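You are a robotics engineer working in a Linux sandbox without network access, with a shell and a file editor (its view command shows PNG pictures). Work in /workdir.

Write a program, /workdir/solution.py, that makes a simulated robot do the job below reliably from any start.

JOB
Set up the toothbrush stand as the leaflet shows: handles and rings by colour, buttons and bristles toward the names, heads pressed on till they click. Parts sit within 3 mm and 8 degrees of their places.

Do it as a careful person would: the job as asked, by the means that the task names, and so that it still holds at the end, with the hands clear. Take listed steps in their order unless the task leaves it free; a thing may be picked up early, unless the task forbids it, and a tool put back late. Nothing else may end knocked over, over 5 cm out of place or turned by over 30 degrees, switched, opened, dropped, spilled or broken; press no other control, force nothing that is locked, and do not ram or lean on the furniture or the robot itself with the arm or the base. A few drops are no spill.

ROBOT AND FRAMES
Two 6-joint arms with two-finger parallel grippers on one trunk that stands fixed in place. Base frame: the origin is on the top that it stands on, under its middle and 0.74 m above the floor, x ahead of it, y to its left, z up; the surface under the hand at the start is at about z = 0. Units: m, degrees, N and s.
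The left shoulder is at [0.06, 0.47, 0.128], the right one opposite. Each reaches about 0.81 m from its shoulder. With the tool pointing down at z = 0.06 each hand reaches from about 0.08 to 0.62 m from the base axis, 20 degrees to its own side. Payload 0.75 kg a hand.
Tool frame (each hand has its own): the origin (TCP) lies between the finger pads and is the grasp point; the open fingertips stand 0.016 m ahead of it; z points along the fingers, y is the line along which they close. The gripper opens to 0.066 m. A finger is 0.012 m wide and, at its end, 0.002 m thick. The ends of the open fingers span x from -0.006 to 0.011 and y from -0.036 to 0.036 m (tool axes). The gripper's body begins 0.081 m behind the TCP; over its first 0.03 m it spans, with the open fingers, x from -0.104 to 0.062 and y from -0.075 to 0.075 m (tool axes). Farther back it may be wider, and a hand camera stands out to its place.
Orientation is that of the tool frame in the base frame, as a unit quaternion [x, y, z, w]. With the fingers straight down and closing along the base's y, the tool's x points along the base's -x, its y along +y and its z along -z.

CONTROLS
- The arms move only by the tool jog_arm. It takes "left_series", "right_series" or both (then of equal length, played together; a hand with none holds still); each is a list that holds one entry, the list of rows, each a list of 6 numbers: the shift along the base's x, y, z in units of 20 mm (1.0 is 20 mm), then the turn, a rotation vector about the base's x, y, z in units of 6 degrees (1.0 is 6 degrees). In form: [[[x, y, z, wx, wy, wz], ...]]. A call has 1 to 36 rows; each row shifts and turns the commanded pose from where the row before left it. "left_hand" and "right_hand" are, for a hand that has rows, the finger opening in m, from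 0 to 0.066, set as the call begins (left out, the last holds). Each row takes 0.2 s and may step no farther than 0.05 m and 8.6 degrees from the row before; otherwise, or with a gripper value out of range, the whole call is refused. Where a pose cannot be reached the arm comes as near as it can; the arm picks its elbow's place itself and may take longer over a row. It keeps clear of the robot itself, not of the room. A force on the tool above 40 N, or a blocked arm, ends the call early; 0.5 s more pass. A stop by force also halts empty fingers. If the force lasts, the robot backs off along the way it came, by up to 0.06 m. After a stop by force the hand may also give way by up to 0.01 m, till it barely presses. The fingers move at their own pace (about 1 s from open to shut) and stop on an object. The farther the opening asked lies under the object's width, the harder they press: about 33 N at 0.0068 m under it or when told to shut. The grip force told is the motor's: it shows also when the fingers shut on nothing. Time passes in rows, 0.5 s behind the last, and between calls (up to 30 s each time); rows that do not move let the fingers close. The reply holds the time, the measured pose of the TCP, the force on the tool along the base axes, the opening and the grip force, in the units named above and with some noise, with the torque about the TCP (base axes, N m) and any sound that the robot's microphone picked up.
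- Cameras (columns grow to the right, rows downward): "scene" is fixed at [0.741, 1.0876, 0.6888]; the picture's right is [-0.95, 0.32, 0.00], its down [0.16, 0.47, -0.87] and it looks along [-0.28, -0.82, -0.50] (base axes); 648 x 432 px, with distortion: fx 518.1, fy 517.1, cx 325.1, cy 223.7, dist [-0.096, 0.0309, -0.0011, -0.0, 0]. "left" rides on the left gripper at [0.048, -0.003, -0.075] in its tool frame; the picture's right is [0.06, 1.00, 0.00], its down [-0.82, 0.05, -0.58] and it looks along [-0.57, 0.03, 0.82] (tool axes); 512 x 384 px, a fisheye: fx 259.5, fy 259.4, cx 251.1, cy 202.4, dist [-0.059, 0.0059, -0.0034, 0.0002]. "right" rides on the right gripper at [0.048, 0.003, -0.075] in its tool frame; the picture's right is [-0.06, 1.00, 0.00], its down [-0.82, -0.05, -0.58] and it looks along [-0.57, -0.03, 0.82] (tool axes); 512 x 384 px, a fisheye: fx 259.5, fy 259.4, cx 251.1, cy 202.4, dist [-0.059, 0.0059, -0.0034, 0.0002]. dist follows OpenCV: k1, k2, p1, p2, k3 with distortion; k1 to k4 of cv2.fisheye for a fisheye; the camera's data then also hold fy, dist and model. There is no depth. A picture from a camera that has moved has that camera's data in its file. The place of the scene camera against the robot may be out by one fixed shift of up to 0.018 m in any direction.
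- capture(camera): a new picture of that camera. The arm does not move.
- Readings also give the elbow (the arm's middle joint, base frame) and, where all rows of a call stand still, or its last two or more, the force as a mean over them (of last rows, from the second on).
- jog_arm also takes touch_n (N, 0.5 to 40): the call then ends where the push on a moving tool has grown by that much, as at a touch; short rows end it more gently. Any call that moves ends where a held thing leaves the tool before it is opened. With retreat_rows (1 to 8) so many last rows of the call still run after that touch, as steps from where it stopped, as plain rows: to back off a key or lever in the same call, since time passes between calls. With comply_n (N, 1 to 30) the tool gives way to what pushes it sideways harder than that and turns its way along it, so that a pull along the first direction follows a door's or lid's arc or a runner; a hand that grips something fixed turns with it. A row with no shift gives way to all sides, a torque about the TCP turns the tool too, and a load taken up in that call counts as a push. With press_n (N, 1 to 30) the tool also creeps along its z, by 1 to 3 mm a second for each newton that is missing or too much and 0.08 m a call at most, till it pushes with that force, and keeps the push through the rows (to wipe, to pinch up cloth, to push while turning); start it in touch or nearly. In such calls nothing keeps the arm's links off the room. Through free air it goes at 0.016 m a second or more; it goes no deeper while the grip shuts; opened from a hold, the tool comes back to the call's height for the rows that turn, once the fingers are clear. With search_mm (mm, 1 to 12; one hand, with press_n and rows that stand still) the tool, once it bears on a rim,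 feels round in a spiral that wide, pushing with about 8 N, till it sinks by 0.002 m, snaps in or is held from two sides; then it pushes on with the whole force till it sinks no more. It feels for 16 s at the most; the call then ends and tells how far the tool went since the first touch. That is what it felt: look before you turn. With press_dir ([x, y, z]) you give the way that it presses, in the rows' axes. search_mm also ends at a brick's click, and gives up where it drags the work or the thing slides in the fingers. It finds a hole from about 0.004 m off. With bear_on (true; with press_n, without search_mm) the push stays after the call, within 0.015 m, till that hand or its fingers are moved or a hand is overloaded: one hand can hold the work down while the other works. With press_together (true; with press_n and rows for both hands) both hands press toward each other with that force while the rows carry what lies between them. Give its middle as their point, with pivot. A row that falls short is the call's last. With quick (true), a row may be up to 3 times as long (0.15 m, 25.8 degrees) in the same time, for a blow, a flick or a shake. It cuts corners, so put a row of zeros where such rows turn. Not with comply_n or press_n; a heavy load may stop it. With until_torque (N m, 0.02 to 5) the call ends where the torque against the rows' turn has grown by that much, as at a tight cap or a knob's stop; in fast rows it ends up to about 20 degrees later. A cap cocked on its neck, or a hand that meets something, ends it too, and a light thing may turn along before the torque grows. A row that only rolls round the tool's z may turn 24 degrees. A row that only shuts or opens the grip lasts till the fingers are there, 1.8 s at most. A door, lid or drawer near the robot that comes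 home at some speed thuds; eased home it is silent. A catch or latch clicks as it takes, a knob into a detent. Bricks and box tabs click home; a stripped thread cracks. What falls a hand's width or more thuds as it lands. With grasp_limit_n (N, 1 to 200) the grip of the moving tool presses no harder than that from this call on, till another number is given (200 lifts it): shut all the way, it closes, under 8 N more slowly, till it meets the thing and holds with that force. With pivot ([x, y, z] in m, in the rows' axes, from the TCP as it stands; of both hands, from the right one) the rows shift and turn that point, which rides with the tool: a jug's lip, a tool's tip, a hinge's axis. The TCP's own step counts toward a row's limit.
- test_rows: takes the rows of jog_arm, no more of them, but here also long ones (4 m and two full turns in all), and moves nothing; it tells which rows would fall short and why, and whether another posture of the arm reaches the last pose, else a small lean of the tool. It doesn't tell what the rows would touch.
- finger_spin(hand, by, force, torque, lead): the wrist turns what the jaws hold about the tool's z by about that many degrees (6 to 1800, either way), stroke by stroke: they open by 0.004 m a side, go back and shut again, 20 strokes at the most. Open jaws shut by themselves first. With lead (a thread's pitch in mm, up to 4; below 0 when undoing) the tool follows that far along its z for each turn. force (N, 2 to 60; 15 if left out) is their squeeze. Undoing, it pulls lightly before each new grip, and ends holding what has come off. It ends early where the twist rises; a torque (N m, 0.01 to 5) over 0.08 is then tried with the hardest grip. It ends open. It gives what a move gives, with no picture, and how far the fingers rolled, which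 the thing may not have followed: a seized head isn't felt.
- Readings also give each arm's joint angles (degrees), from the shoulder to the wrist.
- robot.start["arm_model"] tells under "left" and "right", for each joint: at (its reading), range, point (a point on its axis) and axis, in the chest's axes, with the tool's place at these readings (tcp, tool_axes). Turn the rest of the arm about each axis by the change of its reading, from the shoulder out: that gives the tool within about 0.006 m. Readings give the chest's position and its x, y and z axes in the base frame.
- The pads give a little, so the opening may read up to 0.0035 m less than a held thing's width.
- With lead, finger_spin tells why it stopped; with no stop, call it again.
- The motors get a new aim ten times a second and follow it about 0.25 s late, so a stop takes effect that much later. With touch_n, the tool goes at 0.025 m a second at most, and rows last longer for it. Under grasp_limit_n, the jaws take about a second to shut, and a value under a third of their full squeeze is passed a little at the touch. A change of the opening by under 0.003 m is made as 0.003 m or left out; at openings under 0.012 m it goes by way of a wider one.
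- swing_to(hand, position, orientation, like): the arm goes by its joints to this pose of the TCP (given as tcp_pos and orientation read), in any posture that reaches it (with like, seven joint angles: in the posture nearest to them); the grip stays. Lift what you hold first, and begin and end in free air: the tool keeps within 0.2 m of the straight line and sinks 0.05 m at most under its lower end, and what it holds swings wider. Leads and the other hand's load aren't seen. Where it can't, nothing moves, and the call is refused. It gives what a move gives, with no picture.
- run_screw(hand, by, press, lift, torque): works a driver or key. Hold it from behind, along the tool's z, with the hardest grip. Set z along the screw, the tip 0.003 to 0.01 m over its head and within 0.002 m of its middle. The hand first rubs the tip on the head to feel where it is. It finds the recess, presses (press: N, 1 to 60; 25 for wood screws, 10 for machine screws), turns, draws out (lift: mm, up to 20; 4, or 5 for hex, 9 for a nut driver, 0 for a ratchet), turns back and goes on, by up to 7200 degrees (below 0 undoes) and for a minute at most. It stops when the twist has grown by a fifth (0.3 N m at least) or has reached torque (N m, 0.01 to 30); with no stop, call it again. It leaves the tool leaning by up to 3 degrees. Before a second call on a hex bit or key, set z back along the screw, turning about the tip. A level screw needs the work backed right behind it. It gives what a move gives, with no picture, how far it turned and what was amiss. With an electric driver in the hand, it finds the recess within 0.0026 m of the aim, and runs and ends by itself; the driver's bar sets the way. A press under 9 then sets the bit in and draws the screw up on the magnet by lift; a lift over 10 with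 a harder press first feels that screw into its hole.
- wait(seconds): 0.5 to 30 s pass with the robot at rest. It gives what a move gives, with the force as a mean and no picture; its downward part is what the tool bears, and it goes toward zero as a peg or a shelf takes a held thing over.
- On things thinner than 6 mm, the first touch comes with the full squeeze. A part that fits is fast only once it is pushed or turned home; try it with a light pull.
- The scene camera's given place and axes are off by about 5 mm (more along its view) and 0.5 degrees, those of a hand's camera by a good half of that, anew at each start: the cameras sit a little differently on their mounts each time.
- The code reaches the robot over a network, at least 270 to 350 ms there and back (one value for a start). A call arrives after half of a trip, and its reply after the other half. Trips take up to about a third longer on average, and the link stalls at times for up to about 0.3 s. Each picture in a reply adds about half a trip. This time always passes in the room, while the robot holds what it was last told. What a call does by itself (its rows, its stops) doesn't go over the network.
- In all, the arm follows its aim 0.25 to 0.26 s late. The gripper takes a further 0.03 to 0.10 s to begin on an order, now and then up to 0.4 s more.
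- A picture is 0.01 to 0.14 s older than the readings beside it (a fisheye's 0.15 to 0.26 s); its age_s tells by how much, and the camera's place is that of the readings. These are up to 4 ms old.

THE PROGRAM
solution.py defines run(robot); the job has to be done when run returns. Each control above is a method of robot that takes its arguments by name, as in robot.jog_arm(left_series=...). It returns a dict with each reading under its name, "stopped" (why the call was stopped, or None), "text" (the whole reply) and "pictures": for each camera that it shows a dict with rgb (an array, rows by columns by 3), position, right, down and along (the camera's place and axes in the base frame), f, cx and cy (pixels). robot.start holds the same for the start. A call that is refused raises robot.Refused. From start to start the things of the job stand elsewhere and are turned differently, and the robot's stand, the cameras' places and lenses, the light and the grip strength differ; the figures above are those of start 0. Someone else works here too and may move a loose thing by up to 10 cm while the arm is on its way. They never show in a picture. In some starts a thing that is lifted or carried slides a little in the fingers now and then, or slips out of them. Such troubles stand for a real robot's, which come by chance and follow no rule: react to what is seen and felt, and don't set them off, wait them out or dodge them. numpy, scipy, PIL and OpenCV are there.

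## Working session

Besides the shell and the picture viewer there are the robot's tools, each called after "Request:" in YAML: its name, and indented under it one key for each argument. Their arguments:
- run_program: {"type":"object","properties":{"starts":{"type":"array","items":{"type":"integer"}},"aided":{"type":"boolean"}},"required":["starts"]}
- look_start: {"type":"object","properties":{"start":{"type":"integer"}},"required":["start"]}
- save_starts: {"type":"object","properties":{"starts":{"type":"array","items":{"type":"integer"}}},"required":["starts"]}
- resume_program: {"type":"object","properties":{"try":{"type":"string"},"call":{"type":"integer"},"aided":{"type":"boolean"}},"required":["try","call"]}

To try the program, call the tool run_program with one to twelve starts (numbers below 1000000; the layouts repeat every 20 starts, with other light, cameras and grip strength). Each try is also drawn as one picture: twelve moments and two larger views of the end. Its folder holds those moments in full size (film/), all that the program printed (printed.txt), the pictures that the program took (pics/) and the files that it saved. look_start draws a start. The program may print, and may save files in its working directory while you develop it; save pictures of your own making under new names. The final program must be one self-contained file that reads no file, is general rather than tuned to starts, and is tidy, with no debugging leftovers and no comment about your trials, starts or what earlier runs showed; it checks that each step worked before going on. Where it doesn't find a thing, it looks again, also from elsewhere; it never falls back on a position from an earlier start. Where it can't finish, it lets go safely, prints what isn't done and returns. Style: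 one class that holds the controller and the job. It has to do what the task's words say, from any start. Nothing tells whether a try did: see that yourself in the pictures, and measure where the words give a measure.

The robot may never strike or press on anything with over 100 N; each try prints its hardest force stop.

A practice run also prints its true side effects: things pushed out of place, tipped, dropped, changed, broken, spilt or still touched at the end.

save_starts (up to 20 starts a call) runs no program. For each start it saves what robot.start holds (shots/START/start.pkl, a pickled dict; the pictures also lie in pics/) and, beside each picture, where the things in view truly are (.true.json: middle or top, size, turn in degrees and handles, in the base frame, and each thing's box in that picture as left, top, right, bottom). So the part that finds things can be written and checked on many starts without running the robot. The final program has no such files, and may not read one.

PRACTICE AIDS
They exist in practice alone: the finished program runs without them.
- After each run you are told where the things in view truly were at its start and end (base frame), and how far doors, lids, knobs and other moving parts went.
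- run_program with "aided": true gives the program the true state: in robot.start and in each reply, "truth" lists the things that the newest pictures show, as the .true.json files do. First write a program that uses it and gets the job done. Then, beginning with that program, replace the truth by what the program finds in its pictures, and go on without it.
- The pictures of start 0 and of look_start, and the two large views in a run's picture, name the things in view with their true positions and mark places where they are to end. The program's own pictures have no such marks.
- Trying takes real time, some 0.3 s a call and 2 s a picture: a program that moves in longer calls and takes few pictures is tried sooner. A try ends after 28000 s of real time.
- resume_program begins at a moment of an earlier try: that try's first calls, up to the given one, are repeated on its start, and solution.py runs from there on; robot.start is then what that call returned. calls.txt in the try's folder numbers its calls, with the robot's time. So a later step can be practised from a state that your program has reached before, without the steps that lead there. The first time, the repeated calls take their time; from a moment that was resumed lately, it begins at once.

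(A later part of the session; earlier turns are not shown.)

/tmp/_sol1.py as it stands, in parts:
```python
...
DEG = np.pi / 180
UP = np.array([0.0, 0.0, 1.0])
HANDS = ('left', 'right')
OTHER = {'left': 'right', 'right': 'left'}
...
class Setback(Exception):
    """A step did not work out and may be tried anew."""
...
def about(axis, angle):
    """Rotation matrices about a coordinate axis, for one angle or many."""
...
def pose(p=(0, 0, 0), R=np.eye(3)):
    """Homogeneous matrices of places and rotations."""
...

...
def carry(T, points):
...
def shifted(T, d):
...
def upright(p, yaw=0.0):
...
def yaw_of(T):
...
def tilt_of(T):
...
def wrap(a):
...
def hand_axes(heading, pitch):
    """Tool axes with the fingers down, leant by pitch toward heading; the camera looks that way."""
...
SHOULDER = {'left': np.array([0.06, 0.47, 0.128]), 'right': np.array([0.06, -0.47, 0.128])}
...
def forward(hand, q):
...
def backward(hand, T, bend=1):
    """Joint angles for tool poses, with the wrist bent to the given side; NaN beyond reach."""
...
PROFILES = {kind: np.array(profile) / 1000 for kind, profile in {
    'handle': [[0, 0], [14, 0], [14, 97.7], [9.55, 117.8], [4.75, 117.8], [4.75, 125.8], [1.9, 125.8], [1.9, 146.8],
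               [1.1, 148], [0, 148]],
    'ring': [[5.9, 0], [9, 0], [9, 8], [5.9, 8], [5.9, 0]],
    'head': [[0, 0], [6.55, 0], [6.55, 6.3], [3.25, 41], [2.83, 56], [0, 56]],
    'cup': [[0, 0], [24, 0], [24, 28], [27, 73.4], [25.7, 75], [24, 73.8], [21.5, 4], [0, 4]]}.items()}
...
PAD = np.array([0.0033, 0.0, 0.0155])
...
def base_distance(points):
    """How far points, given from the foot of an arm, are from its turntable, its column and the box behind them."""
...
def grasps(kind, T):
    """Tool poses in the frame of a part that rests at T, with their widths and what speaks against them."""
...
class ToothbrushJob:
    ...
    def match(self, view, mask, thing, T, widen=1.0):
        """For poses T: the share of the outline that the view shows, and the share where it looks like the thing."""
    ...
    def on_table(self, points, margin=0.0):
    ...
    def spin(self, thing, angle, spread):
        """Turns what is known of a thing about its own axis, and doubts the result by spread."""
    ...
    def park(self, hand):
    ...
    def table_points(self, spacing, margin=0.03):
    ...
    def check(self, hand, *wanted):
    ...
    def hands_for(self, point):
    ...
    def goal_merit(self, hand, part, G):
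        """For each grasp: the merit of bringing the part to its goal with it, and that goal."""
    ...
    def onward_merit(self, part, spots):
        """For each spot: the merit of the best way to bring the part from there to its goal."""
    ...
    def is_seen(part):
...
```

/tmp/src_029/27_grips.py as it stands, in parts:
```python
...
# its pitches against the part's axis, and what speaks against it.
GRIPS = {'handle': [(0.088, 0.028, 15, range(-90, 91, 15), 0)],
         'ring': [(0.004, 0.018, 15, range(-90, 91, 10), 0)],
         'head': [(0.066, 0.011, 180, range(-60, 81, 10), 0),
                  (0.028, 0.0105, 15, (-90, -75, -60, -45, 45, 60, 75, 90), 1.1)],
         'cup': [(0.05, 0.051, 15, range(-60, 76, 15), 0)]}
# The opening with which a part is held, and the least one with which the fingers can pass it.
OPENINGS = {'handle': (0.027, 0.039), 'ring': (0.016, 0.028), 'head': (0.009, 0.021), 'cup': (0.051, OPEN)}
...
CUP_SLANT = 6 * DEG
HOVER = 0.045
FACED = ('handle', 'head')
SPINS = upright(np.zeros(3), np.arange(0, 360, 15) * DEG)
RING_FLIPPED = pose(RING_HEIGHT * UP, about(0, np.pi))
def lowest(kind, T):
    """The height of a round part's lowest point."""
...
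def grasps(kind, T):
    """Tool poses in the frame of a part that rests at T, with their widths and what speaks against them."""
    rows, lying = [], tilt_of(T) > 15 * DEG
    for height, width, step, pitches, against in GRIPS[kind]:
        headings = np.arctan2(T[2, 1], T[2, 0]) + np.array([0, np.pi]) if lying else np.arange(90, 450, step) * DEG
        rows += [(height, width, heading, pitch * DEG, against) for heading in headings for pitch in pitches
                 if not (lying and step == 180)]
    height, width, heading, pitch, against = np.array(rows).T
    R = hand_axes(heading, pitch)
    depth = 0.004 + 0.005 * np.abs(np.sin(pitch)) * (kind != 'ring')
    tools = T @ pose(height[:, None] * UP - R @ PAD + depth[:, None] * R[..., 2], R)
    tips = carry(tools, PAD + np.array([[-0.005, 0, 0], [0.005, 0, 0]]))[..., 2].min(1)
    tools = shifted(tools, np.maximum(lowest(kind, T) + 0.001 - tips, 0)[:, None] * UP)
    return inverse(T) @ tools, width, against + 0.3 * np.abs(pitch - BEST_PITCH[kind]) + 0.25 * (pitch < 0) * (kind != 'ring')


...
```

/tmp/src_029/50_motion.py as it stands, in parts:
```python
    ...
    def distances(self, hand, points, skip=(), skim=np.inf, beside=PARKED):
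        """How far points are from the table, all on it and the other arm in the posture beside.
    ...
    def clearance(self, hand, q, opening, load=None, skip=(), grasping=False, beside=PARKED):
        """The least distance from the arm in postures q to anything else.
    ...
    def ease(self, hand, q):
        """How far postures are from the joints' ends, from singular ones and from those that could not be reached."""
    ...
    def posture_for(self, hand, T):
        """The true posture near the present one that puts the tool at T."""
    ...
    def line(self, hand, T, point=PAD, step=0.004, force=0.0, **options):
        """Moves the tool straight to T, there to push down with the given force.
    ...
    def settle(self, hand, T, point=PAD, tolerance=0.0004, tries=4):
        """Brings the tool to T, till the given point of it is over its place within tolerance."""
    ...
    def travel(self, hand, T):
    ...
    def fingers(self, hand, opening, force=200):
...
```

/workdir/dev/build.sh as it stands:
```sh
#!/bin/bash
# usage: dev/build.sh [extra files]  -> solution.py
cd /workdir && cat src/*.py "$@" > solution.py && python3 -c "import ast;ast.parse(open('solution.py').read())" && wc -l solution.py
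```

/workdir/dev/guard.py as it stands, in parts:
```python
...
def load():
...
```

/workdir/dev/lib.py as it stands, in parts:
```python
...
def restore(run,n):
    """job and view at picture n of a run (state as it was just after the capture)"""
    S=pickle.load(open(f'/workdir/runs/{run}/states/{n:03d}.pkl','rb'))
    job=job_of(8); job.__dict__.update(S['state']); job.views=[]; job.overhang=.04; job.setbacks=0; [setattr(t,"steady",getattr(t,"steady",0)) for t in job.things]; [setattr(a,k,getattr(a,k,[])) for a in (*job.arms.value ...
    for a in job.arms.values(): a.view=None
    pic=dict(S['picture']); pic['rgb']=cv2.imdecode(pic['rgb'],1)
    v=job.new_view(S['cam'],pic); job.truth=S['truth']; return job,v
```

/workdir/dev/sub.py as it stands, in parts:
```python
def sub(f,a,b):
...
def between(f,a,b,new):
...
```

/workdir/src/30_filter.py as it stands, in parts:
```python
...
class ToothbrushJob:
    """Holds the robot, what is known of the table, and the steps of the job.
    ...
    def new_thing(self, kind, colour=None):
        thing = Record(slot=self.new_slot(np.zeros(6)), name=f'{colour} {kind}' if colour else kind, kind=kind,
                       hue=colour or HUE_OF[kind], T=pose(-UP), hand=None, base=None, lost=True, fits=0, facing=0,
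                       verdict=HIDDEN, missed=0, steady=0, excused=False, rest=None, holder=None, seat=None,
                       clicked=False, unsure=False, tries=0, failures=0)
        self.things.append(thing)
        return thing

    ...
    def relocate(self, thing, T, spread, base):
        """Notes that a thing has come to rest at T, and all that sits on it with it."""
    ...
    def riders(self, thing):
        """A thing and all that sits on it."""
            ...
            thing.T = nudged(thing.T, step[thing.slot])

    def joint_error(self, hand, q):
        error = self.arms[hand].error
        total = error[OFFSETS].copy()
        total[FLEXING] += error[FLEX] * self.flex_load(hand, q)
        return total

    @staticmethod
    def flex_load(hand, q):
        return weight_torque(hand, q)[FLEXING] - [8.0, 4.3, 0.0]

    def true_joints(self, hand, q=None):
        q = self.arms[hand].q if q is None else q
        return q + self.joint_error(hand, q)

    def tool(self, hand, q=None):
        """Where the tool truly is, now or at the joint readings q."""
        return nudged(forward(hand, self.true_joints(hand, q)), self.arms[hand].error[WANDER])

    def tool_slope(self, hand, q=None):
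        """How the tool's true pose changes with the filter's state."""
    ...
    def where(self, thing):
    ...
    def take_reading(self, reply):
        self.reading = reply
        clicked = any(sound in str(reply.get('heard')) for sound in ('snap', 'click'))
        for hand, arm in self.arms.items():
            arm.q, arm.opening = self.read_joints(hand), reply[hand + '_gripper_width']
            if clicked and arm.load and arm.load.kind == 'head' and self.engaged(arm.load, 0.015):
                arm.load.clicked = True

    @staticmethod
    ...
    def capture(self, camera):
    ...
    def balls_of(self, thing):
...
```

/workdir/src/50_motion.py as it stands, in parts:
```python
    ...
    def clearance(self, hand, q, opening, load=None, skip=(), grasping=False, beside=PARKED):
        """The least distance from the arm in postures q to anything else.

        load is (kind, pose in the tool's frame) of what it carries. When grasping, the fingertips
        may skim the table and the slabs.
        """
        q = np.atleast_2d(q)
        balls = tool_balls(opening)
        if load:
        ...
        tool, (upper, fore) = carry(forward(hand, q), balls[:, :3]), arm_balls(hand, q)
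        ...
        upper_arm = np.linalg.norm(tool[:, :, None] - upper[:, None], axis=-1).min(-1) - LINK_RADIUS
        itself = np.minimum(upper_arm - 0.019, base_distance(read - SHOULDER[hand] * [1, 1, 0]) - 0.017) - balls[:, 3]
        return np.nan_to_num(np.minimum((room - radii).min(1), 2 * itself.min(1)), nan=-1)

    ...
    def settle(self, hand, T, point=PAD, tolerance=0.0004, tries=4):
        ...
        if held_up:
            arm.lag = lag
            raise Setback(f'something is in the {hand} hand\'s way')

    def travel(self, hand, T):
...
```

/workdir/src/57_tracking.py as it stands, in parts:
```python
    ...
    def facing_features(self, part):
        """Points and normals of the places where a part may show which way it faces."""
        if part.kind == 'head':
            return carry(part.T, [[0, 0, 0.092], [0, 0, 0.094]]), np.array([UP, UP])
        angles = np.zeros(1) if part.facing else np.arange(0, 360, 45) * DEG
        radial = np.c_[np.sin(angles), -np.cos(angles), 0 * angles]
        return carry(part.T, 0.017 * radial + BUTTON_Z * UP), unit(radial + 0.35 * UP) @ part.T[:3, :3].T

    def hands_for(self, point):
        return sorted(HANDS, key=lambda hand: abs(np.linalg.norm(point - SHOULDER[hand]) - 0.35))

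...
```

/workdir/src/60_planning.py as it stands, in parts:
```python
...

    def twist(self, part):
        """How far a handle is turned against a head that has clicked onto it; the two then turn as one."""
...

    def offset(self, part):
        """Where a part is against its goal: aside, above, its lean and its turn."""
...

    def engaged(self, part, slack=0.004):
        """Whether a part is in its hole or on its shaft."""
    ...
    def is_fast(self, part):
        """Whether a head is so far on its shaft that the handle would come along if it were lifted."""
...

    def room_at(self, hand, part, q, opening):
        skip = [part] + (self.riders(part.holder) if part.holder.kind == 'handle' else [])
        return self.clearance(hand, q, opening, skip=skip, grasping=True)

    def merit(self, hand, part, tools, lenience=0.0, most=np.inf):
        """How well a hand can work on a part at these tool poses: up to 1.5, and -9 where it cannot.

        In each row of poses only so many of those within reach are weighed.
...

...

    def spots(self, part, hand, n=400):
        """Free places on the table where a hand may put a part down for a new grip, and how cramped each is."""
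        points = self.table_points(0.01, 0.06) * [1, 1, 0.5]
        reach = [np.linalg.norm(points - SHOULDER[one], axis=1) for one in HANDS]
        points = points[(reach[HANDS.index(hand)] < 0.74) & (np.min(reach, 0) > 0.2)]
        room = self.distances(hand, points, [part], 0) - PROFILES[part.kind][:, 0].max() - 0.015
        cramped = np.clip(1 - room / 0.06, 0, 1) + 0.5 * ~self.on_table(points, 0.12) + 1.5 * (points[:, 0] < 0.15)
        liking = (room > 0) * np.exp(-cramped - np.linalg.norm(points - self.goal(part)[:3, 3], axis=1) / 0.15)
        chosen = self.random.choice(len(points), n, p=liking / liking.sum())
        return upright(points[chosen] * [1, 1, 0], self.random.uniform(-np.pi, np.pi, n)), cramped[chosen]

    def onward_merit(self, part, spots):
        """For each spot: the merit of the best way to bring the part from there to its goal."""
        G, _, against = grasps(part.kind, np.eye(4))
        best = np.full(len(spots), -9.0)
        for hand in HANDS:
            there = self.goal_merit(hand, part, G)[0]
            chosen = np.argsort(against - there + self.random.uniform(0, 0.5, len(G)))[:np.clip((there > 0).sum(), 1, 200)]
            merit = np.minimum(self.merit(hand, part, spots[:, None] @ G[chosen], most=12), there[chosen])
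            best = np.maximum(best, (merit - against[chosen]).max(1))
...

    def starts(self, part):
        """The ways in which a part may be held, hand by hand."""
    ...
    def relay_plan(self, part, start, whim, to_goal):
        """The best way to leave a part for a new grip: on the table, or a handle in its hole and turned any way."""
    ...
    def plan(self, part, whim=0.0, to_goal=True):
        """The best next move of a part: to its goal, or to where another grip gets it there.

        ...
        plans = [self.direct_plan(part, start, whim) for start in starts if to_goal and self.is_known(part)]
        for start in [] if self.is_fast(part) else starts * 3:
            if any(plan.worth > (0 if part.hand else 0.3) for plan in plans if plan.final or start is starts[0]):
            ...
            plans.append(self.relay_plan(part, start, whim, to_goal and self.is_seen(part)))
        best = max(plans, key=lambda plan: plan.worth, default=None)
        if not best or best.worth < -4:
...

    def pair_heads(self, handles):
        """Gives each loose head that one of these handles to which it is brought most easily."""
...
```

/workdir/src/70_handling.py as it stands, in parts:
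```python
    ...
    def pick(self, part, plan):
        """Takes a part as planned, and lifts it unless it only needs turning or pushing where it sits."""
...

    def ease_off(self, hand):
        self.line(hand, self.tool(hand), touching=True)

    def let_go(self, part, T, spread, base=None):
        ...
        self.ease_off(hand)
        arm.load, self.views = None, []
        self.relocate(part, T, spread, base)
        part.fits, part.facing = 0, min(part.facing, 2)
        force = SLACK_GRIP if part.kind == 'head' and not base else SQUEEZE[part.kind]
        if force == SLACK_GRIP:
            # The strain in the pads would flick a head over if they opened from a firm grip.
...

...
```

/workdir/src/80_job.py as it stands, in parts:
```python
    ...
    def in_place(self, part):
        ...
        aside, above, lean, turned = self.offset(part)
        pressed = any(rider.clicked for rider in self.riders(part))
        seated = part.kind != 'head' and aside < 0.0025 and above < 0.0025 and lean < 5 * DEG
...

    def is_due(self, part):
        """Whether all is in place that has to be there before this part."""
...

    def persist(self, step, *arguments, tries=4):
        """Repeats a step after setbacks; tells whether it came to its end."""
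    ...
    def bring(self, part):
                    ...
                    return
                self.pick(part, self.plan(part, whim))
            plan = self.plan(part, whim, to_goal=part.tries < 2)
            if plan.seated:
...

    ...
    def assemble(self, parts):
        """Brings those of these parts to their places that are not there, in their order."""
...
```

View /tmp/v.png

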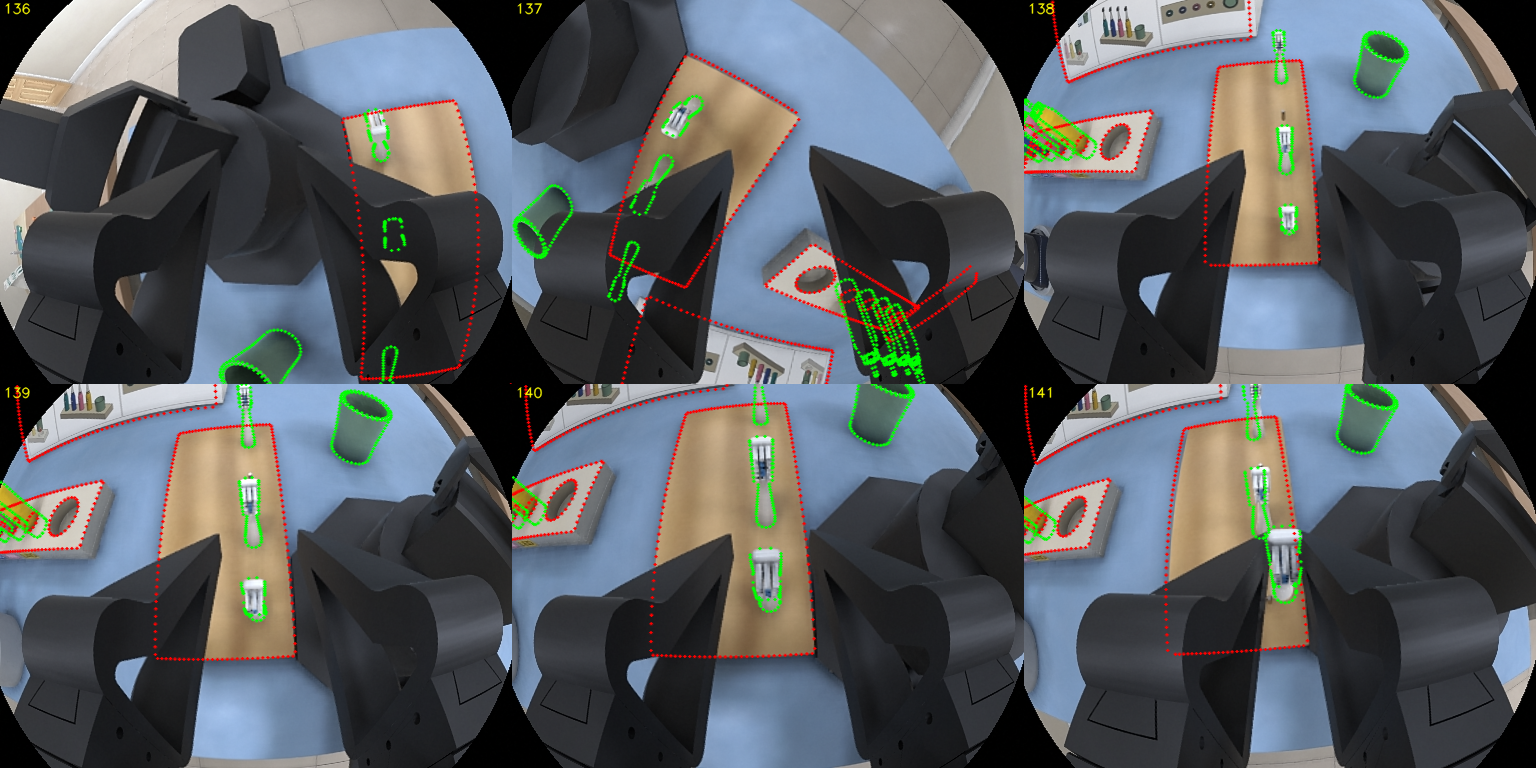

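```bash
cd /workdir && cat > /tmp/c3.py <<'EOF'
import pickle,glob,numpy as np
from scipy.spatial.transform import Rotation as Ro
for f in sorted(glob.glob('/workdir/runs/02[89]_*/log.pkl')+glob.glob('/workdir/runs/030_*/log.pkl')):
    L=pickle.load(open(f,'rb'))
    for i,(n,kw,r,_) in enumerate(L):
        if n=='jog_arm' and kw.get('grasp_limit_n')==2:
            h='left' if 'left_series' in kw else 'right'
            if kw[h+'_hand']>0: continue
            P=[np.array(L[k][2][h+'_tcp_pos']) for k in range(i-3,i+2)]
            R=Ro.from_quat(r[h+'_orientation']).as_matrix()
            def head(k):
                c=[t for t in L[k][2].get('truth',[]) if 'head' in t['name']]
                return min(c,key=lambda t:np.linalg.norm(np.array(t['centre'])-P[-1])) if c else None
            a,b=head(i),head(i+2)
            print(f.split('/')[3][:3],f.split('/')[3][9:],i+1,'q5 %3.0f'%abs(r[h+'_joint angles'][5]),'zz %.2f'%R[2,2],'ease',(R.T@(P[2]-P[1])*1e3).round(1),'slack',(R.T@(P[3]-P[2])*1e3).round(1),'open',(R.T@(P[4]-P[3])*1e3).round(1),a and (a['tilt'],a['foot_top_z'][0]),b and b['tilt'])
EOF
python3 /tmp/c3.py
```

```text
028 133 72 q5  69 zz -0.98 ease [ 0.6  0.  -0.1] slack [-0.9 -0.3 -0. ] open [ 0.9 -0.4  0. ] (1, 0.0) 0
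028 133 102 q5  67 zz -0.86 ease [ 0.4  0.3 -0.3] slack [-1.4  0.6 -0.5] open [ 0.1 -0.2 -0.1] (1, 0.001) 0
028 133 131 q5  66 zz -0.99 ease [-0.8  0.5 -1.1] slack [-0.2  1.3 -0.5] open [0. 0. 0.] (0, 0.002) 0
028 133 159 q5  22 zz -0.72 ease [-0.4  0.6  0.5] slack [-0.9 -0.4 -0.3] open [1.5 0.8 0. ] (0, 0.0) 0
028 133 186 q5 106 zz -0.71 ease [-0.9 -0.6 -0.4] slack [1.  0.8 0.1] open [-0.   0.1  0. ] (0, 0.0) 0
028 133 235 q5  52 zz -0.66 ease [-0.1 -0.   0.1] slack [-0.2  0.1  0.3] open [ 0.1 -0.1  0. ] (1, 0.0) 0
028 149 78 q5  58 zz -0.88 ease [-0.   0.1  0. ] slack [-1.2 -0.4 -1.5] open [-0.3  0.   0.1] (1, 0.002) 0
028 149 107 q5  75 zz -0.94 ease [-0.2  0.6  0.1] slack [-0.1  0.8  0.3] open [ 0.2 -1.   0. ] (0, 0.0) 0
028 149 137 q5  86 zz -1.00 ease [ 0.3  0.3 -0.3] slack [0.3 0.5 0.1] open [ 0.  -0.8 -0.1] (2, 0.001) 0
028 149 167 q5  56 zz -0.45 ease [ 0.1  0.2 -0.2] slack [-0.  -0.1  0.3] open [ 0.   0.  -0.1] (1, 0.0) 0
028 149 200 q5  77 zz -0.72 ease [-0.3 -0.3 -0.1] slack [-0.4 -0.1 -0.1] open [ 0.  -0.4  0.4] (0, 0.0) 1
028 149 238 q5  76 zz -0.67 ease [-0.2  0.  -0.3] slack [0. 0. 0.] open [0. 0. 0.] (1, 0.0) 0
029 151 421 q5  72 zz -0.98 ease [-0.1 -0.  -0.1] slack [-0.4 -0.3 -0.1] open [ 0.2  0.4 -0. ] (1, 0.0) 0
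029 151 509 q5  84 zz -0.70 ease [-0.4  0.5 -0.1] slack [ 0.2 -0.2 -0.1] open [ 0.1 -0.2  0. ] (3, 0.0) 0
029 153 468 q5  81 zz -0.85 ease [ 0.  -0.2 -0. ] slack [0. 0. 0.] open [0. 0. 0.] (1, 0.0) 0
029 153 547 q5  47 zz -0.86 ease [-0.6  1.   0.1] slack [-0.4 -1.1  0.2] open [0.3 0.4 0.7] (1, 0.0) 1
029 153 622 q5  84 zz -0.98 ease [-0.  -0.  -0.1] slack [ 0.1  0.1 -0. ] open [0.1 0.2 0.1] (1, 0.0) 0
029 153 707 q5  86 zz -0.98 ease [0. 0. 0.] slack [ 0.3  0.1 -0. ] open [ 0.9 -0.   0.2] (1, 0.0) 1
029 154 557 q5  85 zz -0.99 ease [-0.1  0.8 -0.2] slack [ 0.1 -0.1 -0. ] open [ 0.2 -0.1 -0. ] (1, 0.0) 0
029 154 638 q5  71 zz -0.98 ease [ 0.1 -0.1 -0. ] slack [-0.   0.6 -0.1] open [ 0.  -0.   0.2] (1, 0.0) 0
029 155 467 q5  67 zz -0.97 ease [ 0.   0.1 -0. ] slack [-0.  -0.1  0. ] open [ 0.1 -0.  -0. ] (2, 0.0) 0
029 156 400 q5  78 zz -0.94 ease [-0.  -0.  -0.1] slack [0. 0. 0.] open [0. 0. 0.] (2, 0.0) 1
029 157 527 q5  88 zz -0.94 ease [ 0.  -0.1  0. ] slack [-0.2 -0.1 -0. ] open [-0.2  0.5 -0. ] (2, 0.0) 0
029 157 606 q5  76 zz -1.00 ease [ 0.   0.1 -0.1] slack [ 0.1 -0.2 -0.5] open [0. 0. 0.] (1, 0.001) 0
030 169 528 q5  49 zz -0.78 ease [-1.  -0.1 -0.1] slack [ 0.2 -0.1 -0.1] open [0.3 0.5 0.1] (1, 0.001) 0
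030 169 609 q5  43 zz -0.77 ease [ 0.4  0.2 -0.3] slack [-0.3 -0.9  0.5] open [-0.1  0.3 -0.1] (0, 0.0) 0
030 169 678 q5  75 zz -0.95 ease [-0.6  0.1 -0. ] slack [-0.4  0.5 -0.6] open [ 0.8  0.1 -0.1] (1, 0.001) 0
030 169 764 q5  62 zz -0.87 ease [-0.3  0.3 -0.4] slack [ 0.  -0.4 -0.6] open [-0.8  0.5 -0.6] (0, 0.001) 0
030 171 407 q5  64 zz -0.99 ease [ 0.2  0.4 -0.2] slack [ 0.1 -0.1 -0. ] open [ 0.1  0.1 -0. ] (2, 0.0) 0
030 171 493 q5  19 zz -0.72 ease [ 0.1  0.2 -0.3] slack [0.1 0.5 0.2] open [ 0.2 -2.2  0.1] (2, 0.0) 91
030 177 700 q5  36 zz -0.75 ease [-0.4  0.1 -0.1] slack [0. 0. 0.] open [0. 0. 0.] (1, 0.001) 0
030 177 813 q5  94 zz -0.87 ease [-0.1  0.6  0. ] slack [ 0.1 -0.1 -0. ] open [ 0.8 -0.9  0.2] (1, 0.0) 0
030 178 492 q5  68 zz -0.98 ease [ 0.5 -0.6 -0.4] slack [0.  0.1 0.1] open [0.2 0.6 0. ] (3, 0.0) 0
030 178 572 q5  89 zz -0.98 ease [ 1.  -0.6 -0.4] slack [-0.9  0.2  0.1] open [ 1.2 -0.2 -0. ] (1, 0.001) 0
030 178 656 q5  66 zz -0.98 ease [ 0.6 -0.5 -0. ] slack [-0.  -0.3 -0. ] open [-1.   1.1  0.1] (2, 0.0) 0
030 179 512 q5  74 zz -0.98 ease [-0.3  0.1  0.1] slack [0.3 0.1 0. ] open [-1.  -0.3 -0.2] (0, 0.0) 0
030 179 590 q5  83 zz -0.98 ease [-0.  -0.1  0. ] slack [-0.1  0.1  0. ] open [-0.7 -0.1 -0.1] (1, 0.0) 1
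030 179 665 q5  79 zz -0.98 ease [ 0.8  0.4 -0.3] slack [-1.  -0.3 -0. ] open [ 0.3  0.4 -0.3] (1, 0.0) 0
030 179 740 q5  60 zz -0.87 ease [-0.9 -0.4 -0.3] slack [0.4 0.4 0. ] open [0.6 0.8 0.5] (1, 0.0) 0
```

```bash
cd /workdir && cat > /tmp/e2.py <<'EOF'
exec(open('/workdir/dev/sub.py').read())
# holder counts as an obstacle away from the seat
between('60_planning.py',"    def room_at(self","    def merit(self",'''    def room_at(self, hand, part, q, opening):
        """The clearance of postures in which a hand works on a part; right over its handle, that does not count."""
        away = np.linalg.norm(forward(hand, q)[..., :2, 3] - part.holder.T[:2, 3], axis=-1).max()
        over = part.holder is not self.stand and away < 0.02
        return self.clearance(hand, q, opening, skip=[part] + (self.riders(part.holder) if over else []), grasping=True)

''')
sub('50_motion.py',"""            arm.lag = lag
            raise""","""            arm.lag = lag
            arm.barred += [self.posture_for(hand, T)] * (not arm.load)
            raise""")
sub('50_motion.py',"""        itself = np.minimum(upper_arm - 0.019, base_distance(read - SHOULDER[hand] * [1, 1, 0]) - 0.017) - balls[:, 3]
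""","""        foot = SHOULDER[hand] * [1, 1, 0]
        itself = np.min([upper_arm - 0.019, base_distance(read - foot) - 0.017, base_distance(tool - foot) - 0.013], 0) - balls[:, 3]
""")
# a finished brush is turned by its head
between('60_planning.py',"    def twist(self","    def offset(self",'''    @staticmethod
    def twist(part):
        """How far a head that has clicked is turned against its handle; the two then turn as one."""
        return wrap(yaw_of(part.rest if part.hand else part.T) - yaw_of(part.holder.T)) if part.clicked else 0.0

''')
sub('30_filter.py',"""            if clicked and arm.load and arm.load.kind == 'head' and self.engaged(arm.load, 0.015):
                arm.load.clicked = True
""","""            head = arm.load
            if clicked and head and head.kind == 'head' and not head.clicked and self.engaged(head, 0.015):
                head.clicked, head.rest = True, self.where(head)
""")
sub('70_handling.py',"""        arm.load, self.views = None, []
        self.relocate(part, T, spread, base)
""","""        arm.load, self.views = None, []
        if part.clicked:
            self.spin(part.holder, yaw_of(T) - yaw_of(part.rest), 0)
        self.relocate(part, T, spread, base)
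""")
between('80_job.py',"        pressed = any(","    def is_due(",'''        if part.kind == 'head':
            allowed = np.clip(6 * DEG - abs(self.twist(part)) / 2, 2 * DEG, 8 * DEG) + 1.5 * DEG * part.failures
            return part.clicked and abs(turned) < min(allowed, 8 * DEG - abs(self.twist(part)) / 2)
        if any(rider.clicked for rider in self.riders(part)):
            return True
        return aside < 0.0025 and above < 0.0025 and lean < 5 * DEG and abs(turned) < (3.5 + part.failures) * DEG

''')
# more grips on lying parts
sub('27_grips.py',"""GRIPS = {'handle'""","""ACROSS = (-90, -75, -60, -45, 45, 60, 75, 90)
GRIPS = {'handle'""")
sub('27_grips.py',"""range(-60, 81, 10), 0),
                  (0.028, 0.0105, 15, (-90, -75, -60, -45, 45, 60, 75, 90), 1.1)],""","""range(-60, 81, 10), 0), (0.028, 0.0105, 15, ACROSS, 1.1)],""")
sub('27_grips.py',"# The opening with which","""LYING_GRIPS = {**GRIPS, 'handle': GRIPS['handle'] + [(0.055, 0.028, 15, ACROSS, 0.4)],
               'head': [(0.028, 0.0105, 15, ACROSS, 1.1), (0.04, 0.008, 15, ACROSS, 1.3)]}
# The opening with which""")
sub('27_grips.py',"in GRIPS[kind]:","in (LYING_GRIPS if lying else GRIPS)[kind]:")
sub('27_grips.py',"""for pitch in pitches
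                 if not (lying and step == 180)]""","""for pitch in pitches]""")
# raking
sub('60_planning.py',"    def pair_heads(self",'''    def rakes(self, hand, part, n=2000):
        """The best push of a cramped part toward free room: its worth, the tool's first pose and the push."""
        random, balls = self.random, self.balls_of(part)
        ways, met = about(2, random.uniform(-np.pi, np.pi, n))[..., 0], random.choice(balls, n)
        tips = (met[:, :3] - ways * (met[:, 3:] + 0.01)) * [1, 1, 0] + (lowest(part.kind, part.T) + 0.002) * UP
        R = hand_axes(random.uniform(-np.pi, np.pi, n), random.uniform(-20, 40, n) * DEG)
        tools = pose(tips - R @ PAD, R)
        q = np.array([backward(hand, shifted(tools, d)) for d in (HOVER * UP, 0, RAKE / 2 * ways, RAKE * ways)])
        ok = np.flatnonzero(self.ease(hand, q).min(0) > 0)[:400]
        if not len(ok):
            return -1, None, None
        room = np.min([self.clearance(hand, one[ok], 0, skip=[part] * (k > 1), grasping=True) for k, one in enumerate(q)], 0)
        moved = balls[:, :3] + np.multiply.outer([0.01, RAKE - 0.01], ways[ok])[:, :, None]
        free = (self.distances(hand, moved, [part], 0) - balls[:, 3]).min(2)
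        sure = (room > 0.002) & (free[0] > -0.002) & self.on_table(moved[1], 0.05).all(1)
        worth = np.where(sure, 0.01 + free[1] + 2 * np.minimum(room, 0.006), -1)
        return worth.max(), tools[ok[worth.argmax()]], RAKE * ways[ok[worth.argmax()]]

    def pair_heads(self''')
sub('27_grips.py',"HOVER = 0.045\n","HOVER = 0.045\nRAKE = 0.04\n")
sub('70_handling.py',"    def ease_off(self",'''    def rake(self, part):
        """Pushes a part that lies too cramped for any grip toward free room, with the shut fingertips."""
        worth, tool, push, hand = max((self.rakes(hand, part) + (hand,) for hand in HANDS), key=lambda one: one[0])
        if worth < 0:
            raise Setback(f'no way to reach the {part.name}')
        self.park(OTHER[hand])
        self.fingers(hand, 0)
        self.travel(hand, shifted(tool, HOVER * UP))
        self.check(hand, part)
        self.line(hand, shifted(tool, 0.015 * UP))
        self.settle(hand, tool, tolerance=0.001)
        self.line(hand, shifted(tool, push), step=0.002, touching=True)
        self.line(hand, shifted(tool, 0.8 * push + HOVER * UP), touching=True)
        self.fingers(hand, OPENINGS[part.kind][1])
        part.T, part.lost, self.views = shifted(part.T, push / 2), True, []

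    def ease_off(self''')
sub('80_job.py',"""                self.pick(part, self.plan(part, whim))
""","""                steady = tilt_of(part.T) > 45 * DEG or (part.kind in ('ring', 'cup') and not self.engaged(part, 0.008))
                if steady and self.setbacks > 2 and not self.starts(part):
                    self.rake(part)
                    continue
                self.pick(part, self.plan(part, whim))
""")
EOF
python3 /tmp/e2.py && cat > dev/resume.py <<'EOF'
def _resume(self):
    S = pickle.load(open(f'/workdir/runs/{RUN}/states/{PIC:03d}.pkl', 'rb'))
    reading = self.reading; self.__dict__.update(S['state']); self.views = []; self.reading = reading
    for t in self.things: t.failures = 0
    for hand in HANDS: self.arms[hand].view = None
    for hand in HANDS: self.capture(hand)
    self.views = []
    parts = self.handles + self.rings + self.heads + [self.cup]
    SCRIPT(self, parts)
    for part in parts:
        if not self.in_place(part): print('Not done:', part.name)
def SCRIPT(self, parts):
    self.assemble(parts)
    for handle in self.handles: self.persist(self.inspect, handle)
    self.assemble(parts)
ToothbrushJob.do_job = _resume
EOF
sed -i 's/for k in ("excused","unsure","tries")/for k in ("excused","unsure","tries","failures")/' dev/lib.py
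cat > /tmp/c4.py <<'EOF'
exec(open('/workdir/dev/lib.py').read())
job,v=restore('030_start171',148); part=job.heads[1]
print(pickle.load(open('/workdir/runs/030_start171/states/148.pkl','rb'))['call'])
for sb in (0,3):
    job.setbacks=sb; print([(s.hand,len(s.G),s.merit.round(2)) for s in job.starts(part)])
for h in HANDS:
    t=time.time(); r=job.rakes(h,part); print(h,r[0],r[1] is not None and carry(r[1],PAD),r[2],time.time()-t)
job,v=restore('030_start177',210); part=job.heads[2]
p=job.plan(part); print(p.hand,p.worth,p.final,np.arccos(-p.G[2,2])/DEG)
job,v=restore('030_start177',205); part=job.heads[2]
for k in range(3): p=job.plan(part); print(p.hand,p.worth,p.final,p.target[:3,3])
job,v=restore('030_start177',321)
for h in job.heads: print(h.holder.name,job.in_place(h),job.twist(h)/DEG,job.offset(h)[3]/DEG)
p=job.plan(job.heads[2]); print(p.hand,p.worth,p.final)
print(pickle.load(open('/workdir/runs/030_start177/states/321.pkl','rb'))['call'])
EOF
OMP_NUM_THREADS=1 python3 /tmp/c4.py
```

```text
502
[]
[]
left -1.0 [ 0.2081 -0.1932  0.0015] [-0.0392  0.0079  0.    ] 0.11540651321411133
right 0.05184660046070197 [ 0.1684 -0.2126  0.0015] [ 0.0398 -0.0041  0.    ] 0.4512920379638672
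right 0.8932429041843788 True 40.00000000000002
left -0.07814039585830729 False [ 0.03 -0.22  0.  ]
left -0.4264429971934367 False [ 0.32 -0.08  0.  ]
left -0.10000000000000003 False [-0.02  0.17  0.  ]
yellow handle True -2.9863142189370917 -0.26651517720681545
pink handle True -0.2701161295388617 -1.0301524181226869
blue handle False 4.549088535662332 -6.065829640537343
teal handle True 1.9137506007123313 -2.416335773403707
right 1.5 True
1134
```

```bash
cd /workdir && cat > /tmp/c5.py <<'EOF'
exec(open('/workdir/dev/lib.py').read())
job,v=restore('030_start177',205); part=job.heads[2]
start=job.starts(part)[0]; G=start.G
spots,cr=job.spots(part,'left',4000)
w=job.merit('left',part,(spots[:,None]@G))[:,0]
print((w>0).mean(),(w>.5).mean(),(w>1).mean())
k=np.flatnonzero(w>0); on=job.onward_merit(part,spots[k])
tot=np.minimum(w[k],on)-.4*cr[k]-.3
print((on>0).mean(),(on>.5).mean())
for i in np.argsort(-tot)[:14]: print(spots[k[i]][:2,3].round(2),round(yaw_of(spots[k[i]])/DEG),w[k[i]].round(2),on[i].round(2),cr[k[i]].round(2),tot[i].round(2))
Gs,_,ag=grasps('head',np.eye(4))
for h in HANDS: print(h,job.goal_merit(h,part,Gs)[0][:30].round(1))
EOF
OMP_NUM_THREADS=1 python3 /tmp/c5.py
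```

```text
0.41 0.39025 0.366
0.007317073170731708 0.004878048780487805
[ 0.31 -0.14] 9 0.85 0.89 1.0 0.15
[ 0.32 -0.16] 15 0.66 0.74 0.97 -0.03
[0.05 0.19] 159 1.16 0.76 1.5 -0.14
[0.32 0.06] 161 0.49 0.47 0.9 -0.18
[ 0.32 -0.16] 24 0.5 0.87 0.97 -0.19
[ 0.31 -0.17] 12 0.47 0.97 0.99 -0.23
[ 0.5  -0.08] 30 0.09 -0.01 0.11 -0.35
[0.01 0.18] -166 1.15 0.57 2.0 -0.53
[0.32 0.08] 153 0.1 1.02 0.89 -0.56
[ 0.5  -0.07] 30 0.14 -0.23 0.11 -0.57
[ 0.32 -0.1 ] 29 0.1 1.05 0.95 -0.58
[ 0.5  -0.07] 31 0.11 -0.24 0.11 -0.59
[ 0.5  -0.07] 32 0.1 -0.27 0.11 -0.62
[ 0.51 -0.07] 20 1.13 -0.17 0.5 -0.67
left [-9. -9. -9. -9. -9. -9. -9. -9. -9. -9. -9. -9. -9. -9. -9. -9. -9. -9. -9. -9. -9. -9. -9. -9. -9. -9. -9. -9. -9. -9.]
right [ 1.5  1.5  1.5  1.5  1.5  1.5  1.3 -9.  -9.  -9.  -9.  -9.  -9.  -9.  -9.  -9.  -9.  -9.  -9.  -9.  -9.   1.1  1.5  1.5  1.5  1.5  1.5  1.5  1.  -9. ]
```

```bash
cd /workdir && cat > /tmp/c6.py <<'EOF'
exec(open('/workdir/dev/lib.py').read())
import re
def cases(run):
    pic=0; out=[]
    for l in open(f'/workdir/runs/{run}/trace.txt'):
        m=re.match(r'   #(\d+)',l)
        if m: pic=int(m[1])
        m=re.match(r'   plan head(\d)(\*?) \w+ relay.* worth (\S+)',l)
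        if m: out.append((pic,int(m[1]),m[2],float(m[3])))
    return out
for run in sys.argv[1:]:
    keep=None
    for pic,k,held,w in cases(run):
        job,v=restore(run,pic); part=job.heads[k]; part.relay=keep if held else None
        job.random=np.random.default_rng(pic); t=time.time(); p=job.plan(part); keep=getattr(part,'relay',None)
        print(run[-3:],pic,k,held or ' ','was %.2f now %.2f'%(w,p.worth),p.target[:2,3].round(2),'%.1fs'%(time.time()-t),flush=True)
EOF
(OMP_NUM_THREADS=1 python3 /tmp/c6.py 030_start177 030_start169 > /tmp/o1.txt &  OMP_NUM_THREADS=1 python3 /tmp/c6.py 030_start178 030_start179 > /tmp/o2.txt; wait); cat /tmp/o1.txt /tmp/o2.txt > /tmp/before.txt
cat > /tmp/e3.py <<'EOF'
exec(open('/workdir/dev/sub.py').read())
between('60_planning.py',"    def spots(self","    def onward_merit(self",'''    def spots(self, part, hand, n=400):
        """Free places on the table where a hand may put a part down for a new grip, and how cramped each is.

        Half of them lie round the best place that has been found so far.
        """
        points, goal = self.table_points(0.01, 0.06) * [1, 1, 0.5], self.goal(part)[:3, 3]
        reach = {one: np.linalg.norm(points - SHOULDER[one], axis=1) for one in HANDS}
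        room = self.distances(hand, points, [part], 0) - PROFILES[part.kind][:, 0].max() - 0.015
        cramped = np.clip(1 - room / 0.06, 0, 1) + 0.5 * ~self.on_table(points, 0.12) + 1.5 * (points[:, 0] < 0.15)
        liking = np.exp(-cramped - np.linalg.norm(points - goal, axis=1) / 0.15) * (0.1 + (reach[self.hands_for(goal)[0]] < 0.66))
        liking *= (room > 0) & (reach[hand] < 0.74) & (np.minimum(*reach.values()) > 0.2)
        chosen, yaws = self.random.choice(len(points), n, p=liking / liking.sum()), self.random.uniform(-np.pi, np.pi, n)
        if part.relay is not None:
            liking *= np.exp(-np.linalg.norm(points - part.relay[:3, 3], axis=1) / 0.012)
            chosen[::2] = self.random.choice(len(points), n // 2, p=liking / liking.sum())
            yaws[::2] = self.random.normal(yaw_of(part.relay), 18 * DEG, n // 2)
        return upright(points[chosen] * [1, 1, 0], yaws), cramped[chosen]

''')
between('60_planning.py',"        for start in [] if self.is_fast(part)","        best = max(plans",'''        for start in [] if self.is_fast(part) else starts * 5:
            if any(plan.worth > (0 if part.hand and plan.final else 0.3) for plan in plans if plan.final or start is starts[0]):
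                break
            plans.append(self.relay_plan(part, start, whim, to_goal and self.is_seen(part)))
            part.relay = max(plans, key=lambda plan: plan.worth - 9 * plan.seated).target
''')
sub('30_filter.py',"rest=None, holder=None","rest=None, relay=None, holder=None")
EOF
python3 /tmp/e3.py; sed -i 's/\[setattr(t,"steady"/[setattr(t,"relay",getattr(t,"relay",None)) for t in job.things]; [setattr(t,"steady"/' dev/lib.py; sed -i 's/for t in self.things: t.failures = 0/for t in self.things: t.failures = 0; t.relay = None/' dev/resume.py
(OMP_NUM_THREADS=1 python3 /tmp/c6.py 030_start177 030_start169 > /tmp/o1.txt &  OMP_NUM_THREADS=1 python3 /tmp/c6.py 030_start178 030_start179 > /tmp/o2.txt; wait); cat /tmp/o1.txt /tmp/o2.txt | cut -d' ' -f6- | paste /tmp/before.txt -
```

```text
177 201 2   was 0.44 now 0.35 [ 0.32 -0.15] 3.0s	was 0.44 now 0.72 [ 0.32 -0.09] 3.1s
177 205 2 * was 0.31 now 0.21 [ 0.32 -0.14] 2.4s	0.31 now 0.27 [ 0.32 -0.14] 10.1s
177 229 3   was 0.41 now 0.31 [ 0.32 -0.1 ] 5.5s	was 0.41 now 0.58 [ 0.32 -0.08] 2.8s
177 233 3 * was 0.26 now 0.15 [ 0.32 -0.1 ] 1.6s	0.26 now 0.33 [ 0.32 -0.05] 2.0s
169 152 0   was 0.85 now 0.76 [ 0.3  -0.06] 4.3s	was 0.85 now 0.80 [ 0.32 -0.14] 4.2s
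169 156 0 * was 0.46 now 0.50 [ 0.35 -0.15] 2.2s	0.46 now 0.57 [ 0.34 -0.16] 2.7s
169 175 1   was 0.86 now 0.91 [ 0.34 -0.16] 3.0s	was 0.86 now 0.92 [ 0.33 -0.13] 2.9s
169 179 1 * was 0.53 now 0.46 [ 0.32 -0.12] 0.8s	0.53 now 0.57 [ 0.34 -0.16] 1.5s
169 196 2   was 0.82 now 0.83 [ 0.34 -0.18] 2.6s	was 0.82 now 0.91 [ 0.32 -0.09] 2.6s
169 200 2 * was 0.47 now 0.36 [ 0.3  -0.03] 0.7s	0.47 now 0.47 [ 0.32 -0.1 ] 1.6s
169 218 3   was 0.80 now 0.87 [ 0.32 -0.08] 2.3s	was 0.80 now 0.87 [ 0.35 -0.18] 2.4s
169 222 3 * was 0.51 now 0.47 [ 0.32 -0.1 ] 0.8s	0.51 now 0.52 [ 0.33 -0.13] 1.3s
169 224 3 * was 0.46 now 0.46 [ 0.32 -0.12] 0.9s	0.46 now 0.52 [ 0.34 -0.14] 1.5s
178 146 1   was 0.94 now 0.94 [0.38 0.35] 3.8s	was 0.94 now 0.94 [0.36 0.37] 3.8s
178 150 1 * was 0.70 now 0.70 [0.33 0.41] 1.8s	0.70 now 0.70 [0.35 0.36] 2.2s
178 168 2   was 1.03 now 0.97 [0.37 0.02] 3.2s	was 1.03 now 0.98 [0.38 0.01] 3.7s
178 172 2 * was 0.64 now 0.58 [0.37 0.07] 1.5s	0.64 now 0.64 [0.38 0.08] 2.5s
178 191 3   was 1.07 now 1.03 [0.38 0.06] 2.6s	was 1.07 now 1.04 [0.38 0.02] 3.1s
178 194 3 * was 0.64 now 0.64 [0.38 0.07] 1.1s	0.64 now 0.64 [0.38 0.05] 1.8s
179 155 0   was 0.97 now 0.96 [ 0.32 -0.04] 3.7s	was 0.97 now 0.98 [ 0.33 -0.12] 3.4s
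179 159 0 * was 0.52 now 0.55 [0.35 0.09] 2.2s	0.52 now 0.57 [0.33 0.08] 2.3s
179 176 1   was 1.01 now 0.96 [ 0.31 -0.06] 2.7s	was 1.01 now 1.01 [ 0.32 -0.05] 3.0s
179 180 1 * was 0.57 now 0.55 [ 0.33 -0.06] 0.9s	0.57 now 0.51 [ 0.32 -0.03] 1.3s
179 197 2   was 1.01 now 1.02 [ 0.33 -0.04] 2.4s	was 1.01 now 1.01 [ 0.33 -0.03] 2.6s
179 201 2 * was 0.53 now 0.54 [ 0.33 -0.05] 0.9s	0.53 now 0.55 [ 0.33 -0.06] 1.6s
179 218 3   was 0.97 now 1.03 [ 0.33 -0.09] 2.9s	was 0.97 now 1.03 [ 0.33 -0.09] 2.7s
179 222 3 * was 0.58 now 0.58 [ 0.33 -0.1 ] 0.9s	0.58 now 0.59 [ 0.34 -0.14] 1.6s
```

```bash
cd /workdir && cat > dev/resume.py <<'EOF'
def _resume(self):
    import glob
    found = [pickle.load(open(f'/workdir/runs/{r}/states/{n:03d}.pkl', 'rb')) for r, n in MOMENTS]
    S = min(found, key=lambda S: abs(S['state']['reading']['clock'] - self.reading['clock']))
    reading = self.reading; self.__dict__.update(S['state']); self.views = []; self.reading = reading
    for t in self.things:
        for k, v in dict(failures=0, relay=None).items(): setattr(t, k, getattr(t, k, v))
    for hand in HANDS: self.arms[hand].view = None
    for hand in HANDS: self.capture(hand)
    self.views = []
    parts = sorted(self.handles, key=lambda h: 0) + self.rings + self.heads + [self.cup]
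    SCRIPT(self, parts)
    for part in parts:
        if not self.in_place(part): print('Not done:', part.name)
def SCRIPT(self, parts):
    self.assemble(parts)
    for handle in self.handles: self.persist(self.inspect, handle)
    self.assemble(parts)
ToothbrushJob.do_job = _resume
EOF
echo "MOMENTS = [('030_start171', 148), ('030_start177', 321)]" > dev/moments.py; dev/build.sh dev/aid.py dev/trace.py dev/resume.py dev/moments.py; sed -n 500,504p runs/030_start171/calls.txt | cut -c1-100
```

```text
2764 solution.py
500 1483.8 s capture
501 1492.4 s jog_arm
502 1492.7 s capture
503 1498.5 s jog_arm
504 1498.9 s capture
```

Request:
resume_program:
  try: "030_start171"
  call: 502
  aided: true

```text
start 171: the program ran to its end; ended at 2348 s after 280 calls; force stops 1, the hardest at 50 N; side effects: none; picture: runs/031_start171/film.png
truly, at the start (base frame, m): toothbrush stand middle [0.171, -0.017, 0.015], turned -96.0 degrees; teal brush handle middle [0.174, 0.231, 0.08], turned -122.0 degrees; teal marker ring middle [0.12, -0.278, 0.016], turned -90.0 degrees; blue brush handle middle [0.06, 0.268, 0.08], turned -99.0 degrees; blue marker ring middle [0.27, -0.091, 0.004], turned -166.0 degrees; pink brush handle middle [0.231, 0.212, 0.08], turned -114.0 degrees; pink marker ring middle [0.174, -0.223, 0.004], turned -54.0 degrees; yellow brush handle middle [0.117, 0.25, 0.08], turned -92.0 degrees; yellow marker ring middle [0.299, -0.204, 0.004], turned 170.0 degrees; green rinse cup middle [0.242, -0.455, 0.038], turned 162.0 degrees; fresh brush head middle [0.058, -0.333, 0.052], turned -90.0 degrees; fresh brush head middle [0.118, -0.333, 0.052], turned -90.0 degrees; fresh brush head middle [0.178, -0.333, 0.052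], turned -90.0 degrees; fresh brush head middle [0.238, -0.333, 0.052], turned -90.0 degrees; handle block middle [0.146, 0.24, 0.012], turned -108.0 degrees; peg board middle [0.15, -0.305, 0.014], turned -90.0 degrees
truly, at the end (base frame, m): toothbrush stand middle [0.171, -0.017, 0.015], turned -96.0 degrees; teal brush handle middle [0.184, 0.107, 0.084], turned -96.0 degrees; teal marker ring middle [0.184, 0.108, 0.132], turned 46.0 degrees; blue brush handle middle [0.179, 0.054, 0.084], turned -95.0 degrees; blue marker ring middle [0.178, 0.054, 0.132], turned -51.0 degrees; pink brush handle middle [0.172, -0.002, 0.084], turned -96.0 degrees; pink marker ring middle [0.172, -0.003, 0.132], turned -142.0 degrees; yellow brush handle middle [0.167, -0.056, 0.084], turned -97.0 degrees; yellow marker ring middle [0.167, -0.055, 0.132], turned -135.0 degrees; green rinse cup middle [0.16, -0.128, 0.048], turned 86.0 degrees; fresh brush head middle [0.176, 0.054, 0.178], turned -94.0 degrees; fresh brush head middle [0.165, -0.055, 0.178], turned -95.0 degrees; fresh brush head middle [0.182, 0.108, 0.178], turned -97.0 degrees; fresh brush head middle [0.17, -0.002, 0.178], turned -96.0 degrees; peg board middle [0.146, -0.313, 0.014], turned -90.0 degrees; handle block middle [0.145, 0.242, 0.012], turned -108.0 degrees
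276 68 1607s ['no way to handle the head', 'no way to handle the head', 'no way to handle the head', 'the right arm was stopped: stopped in ro']
```

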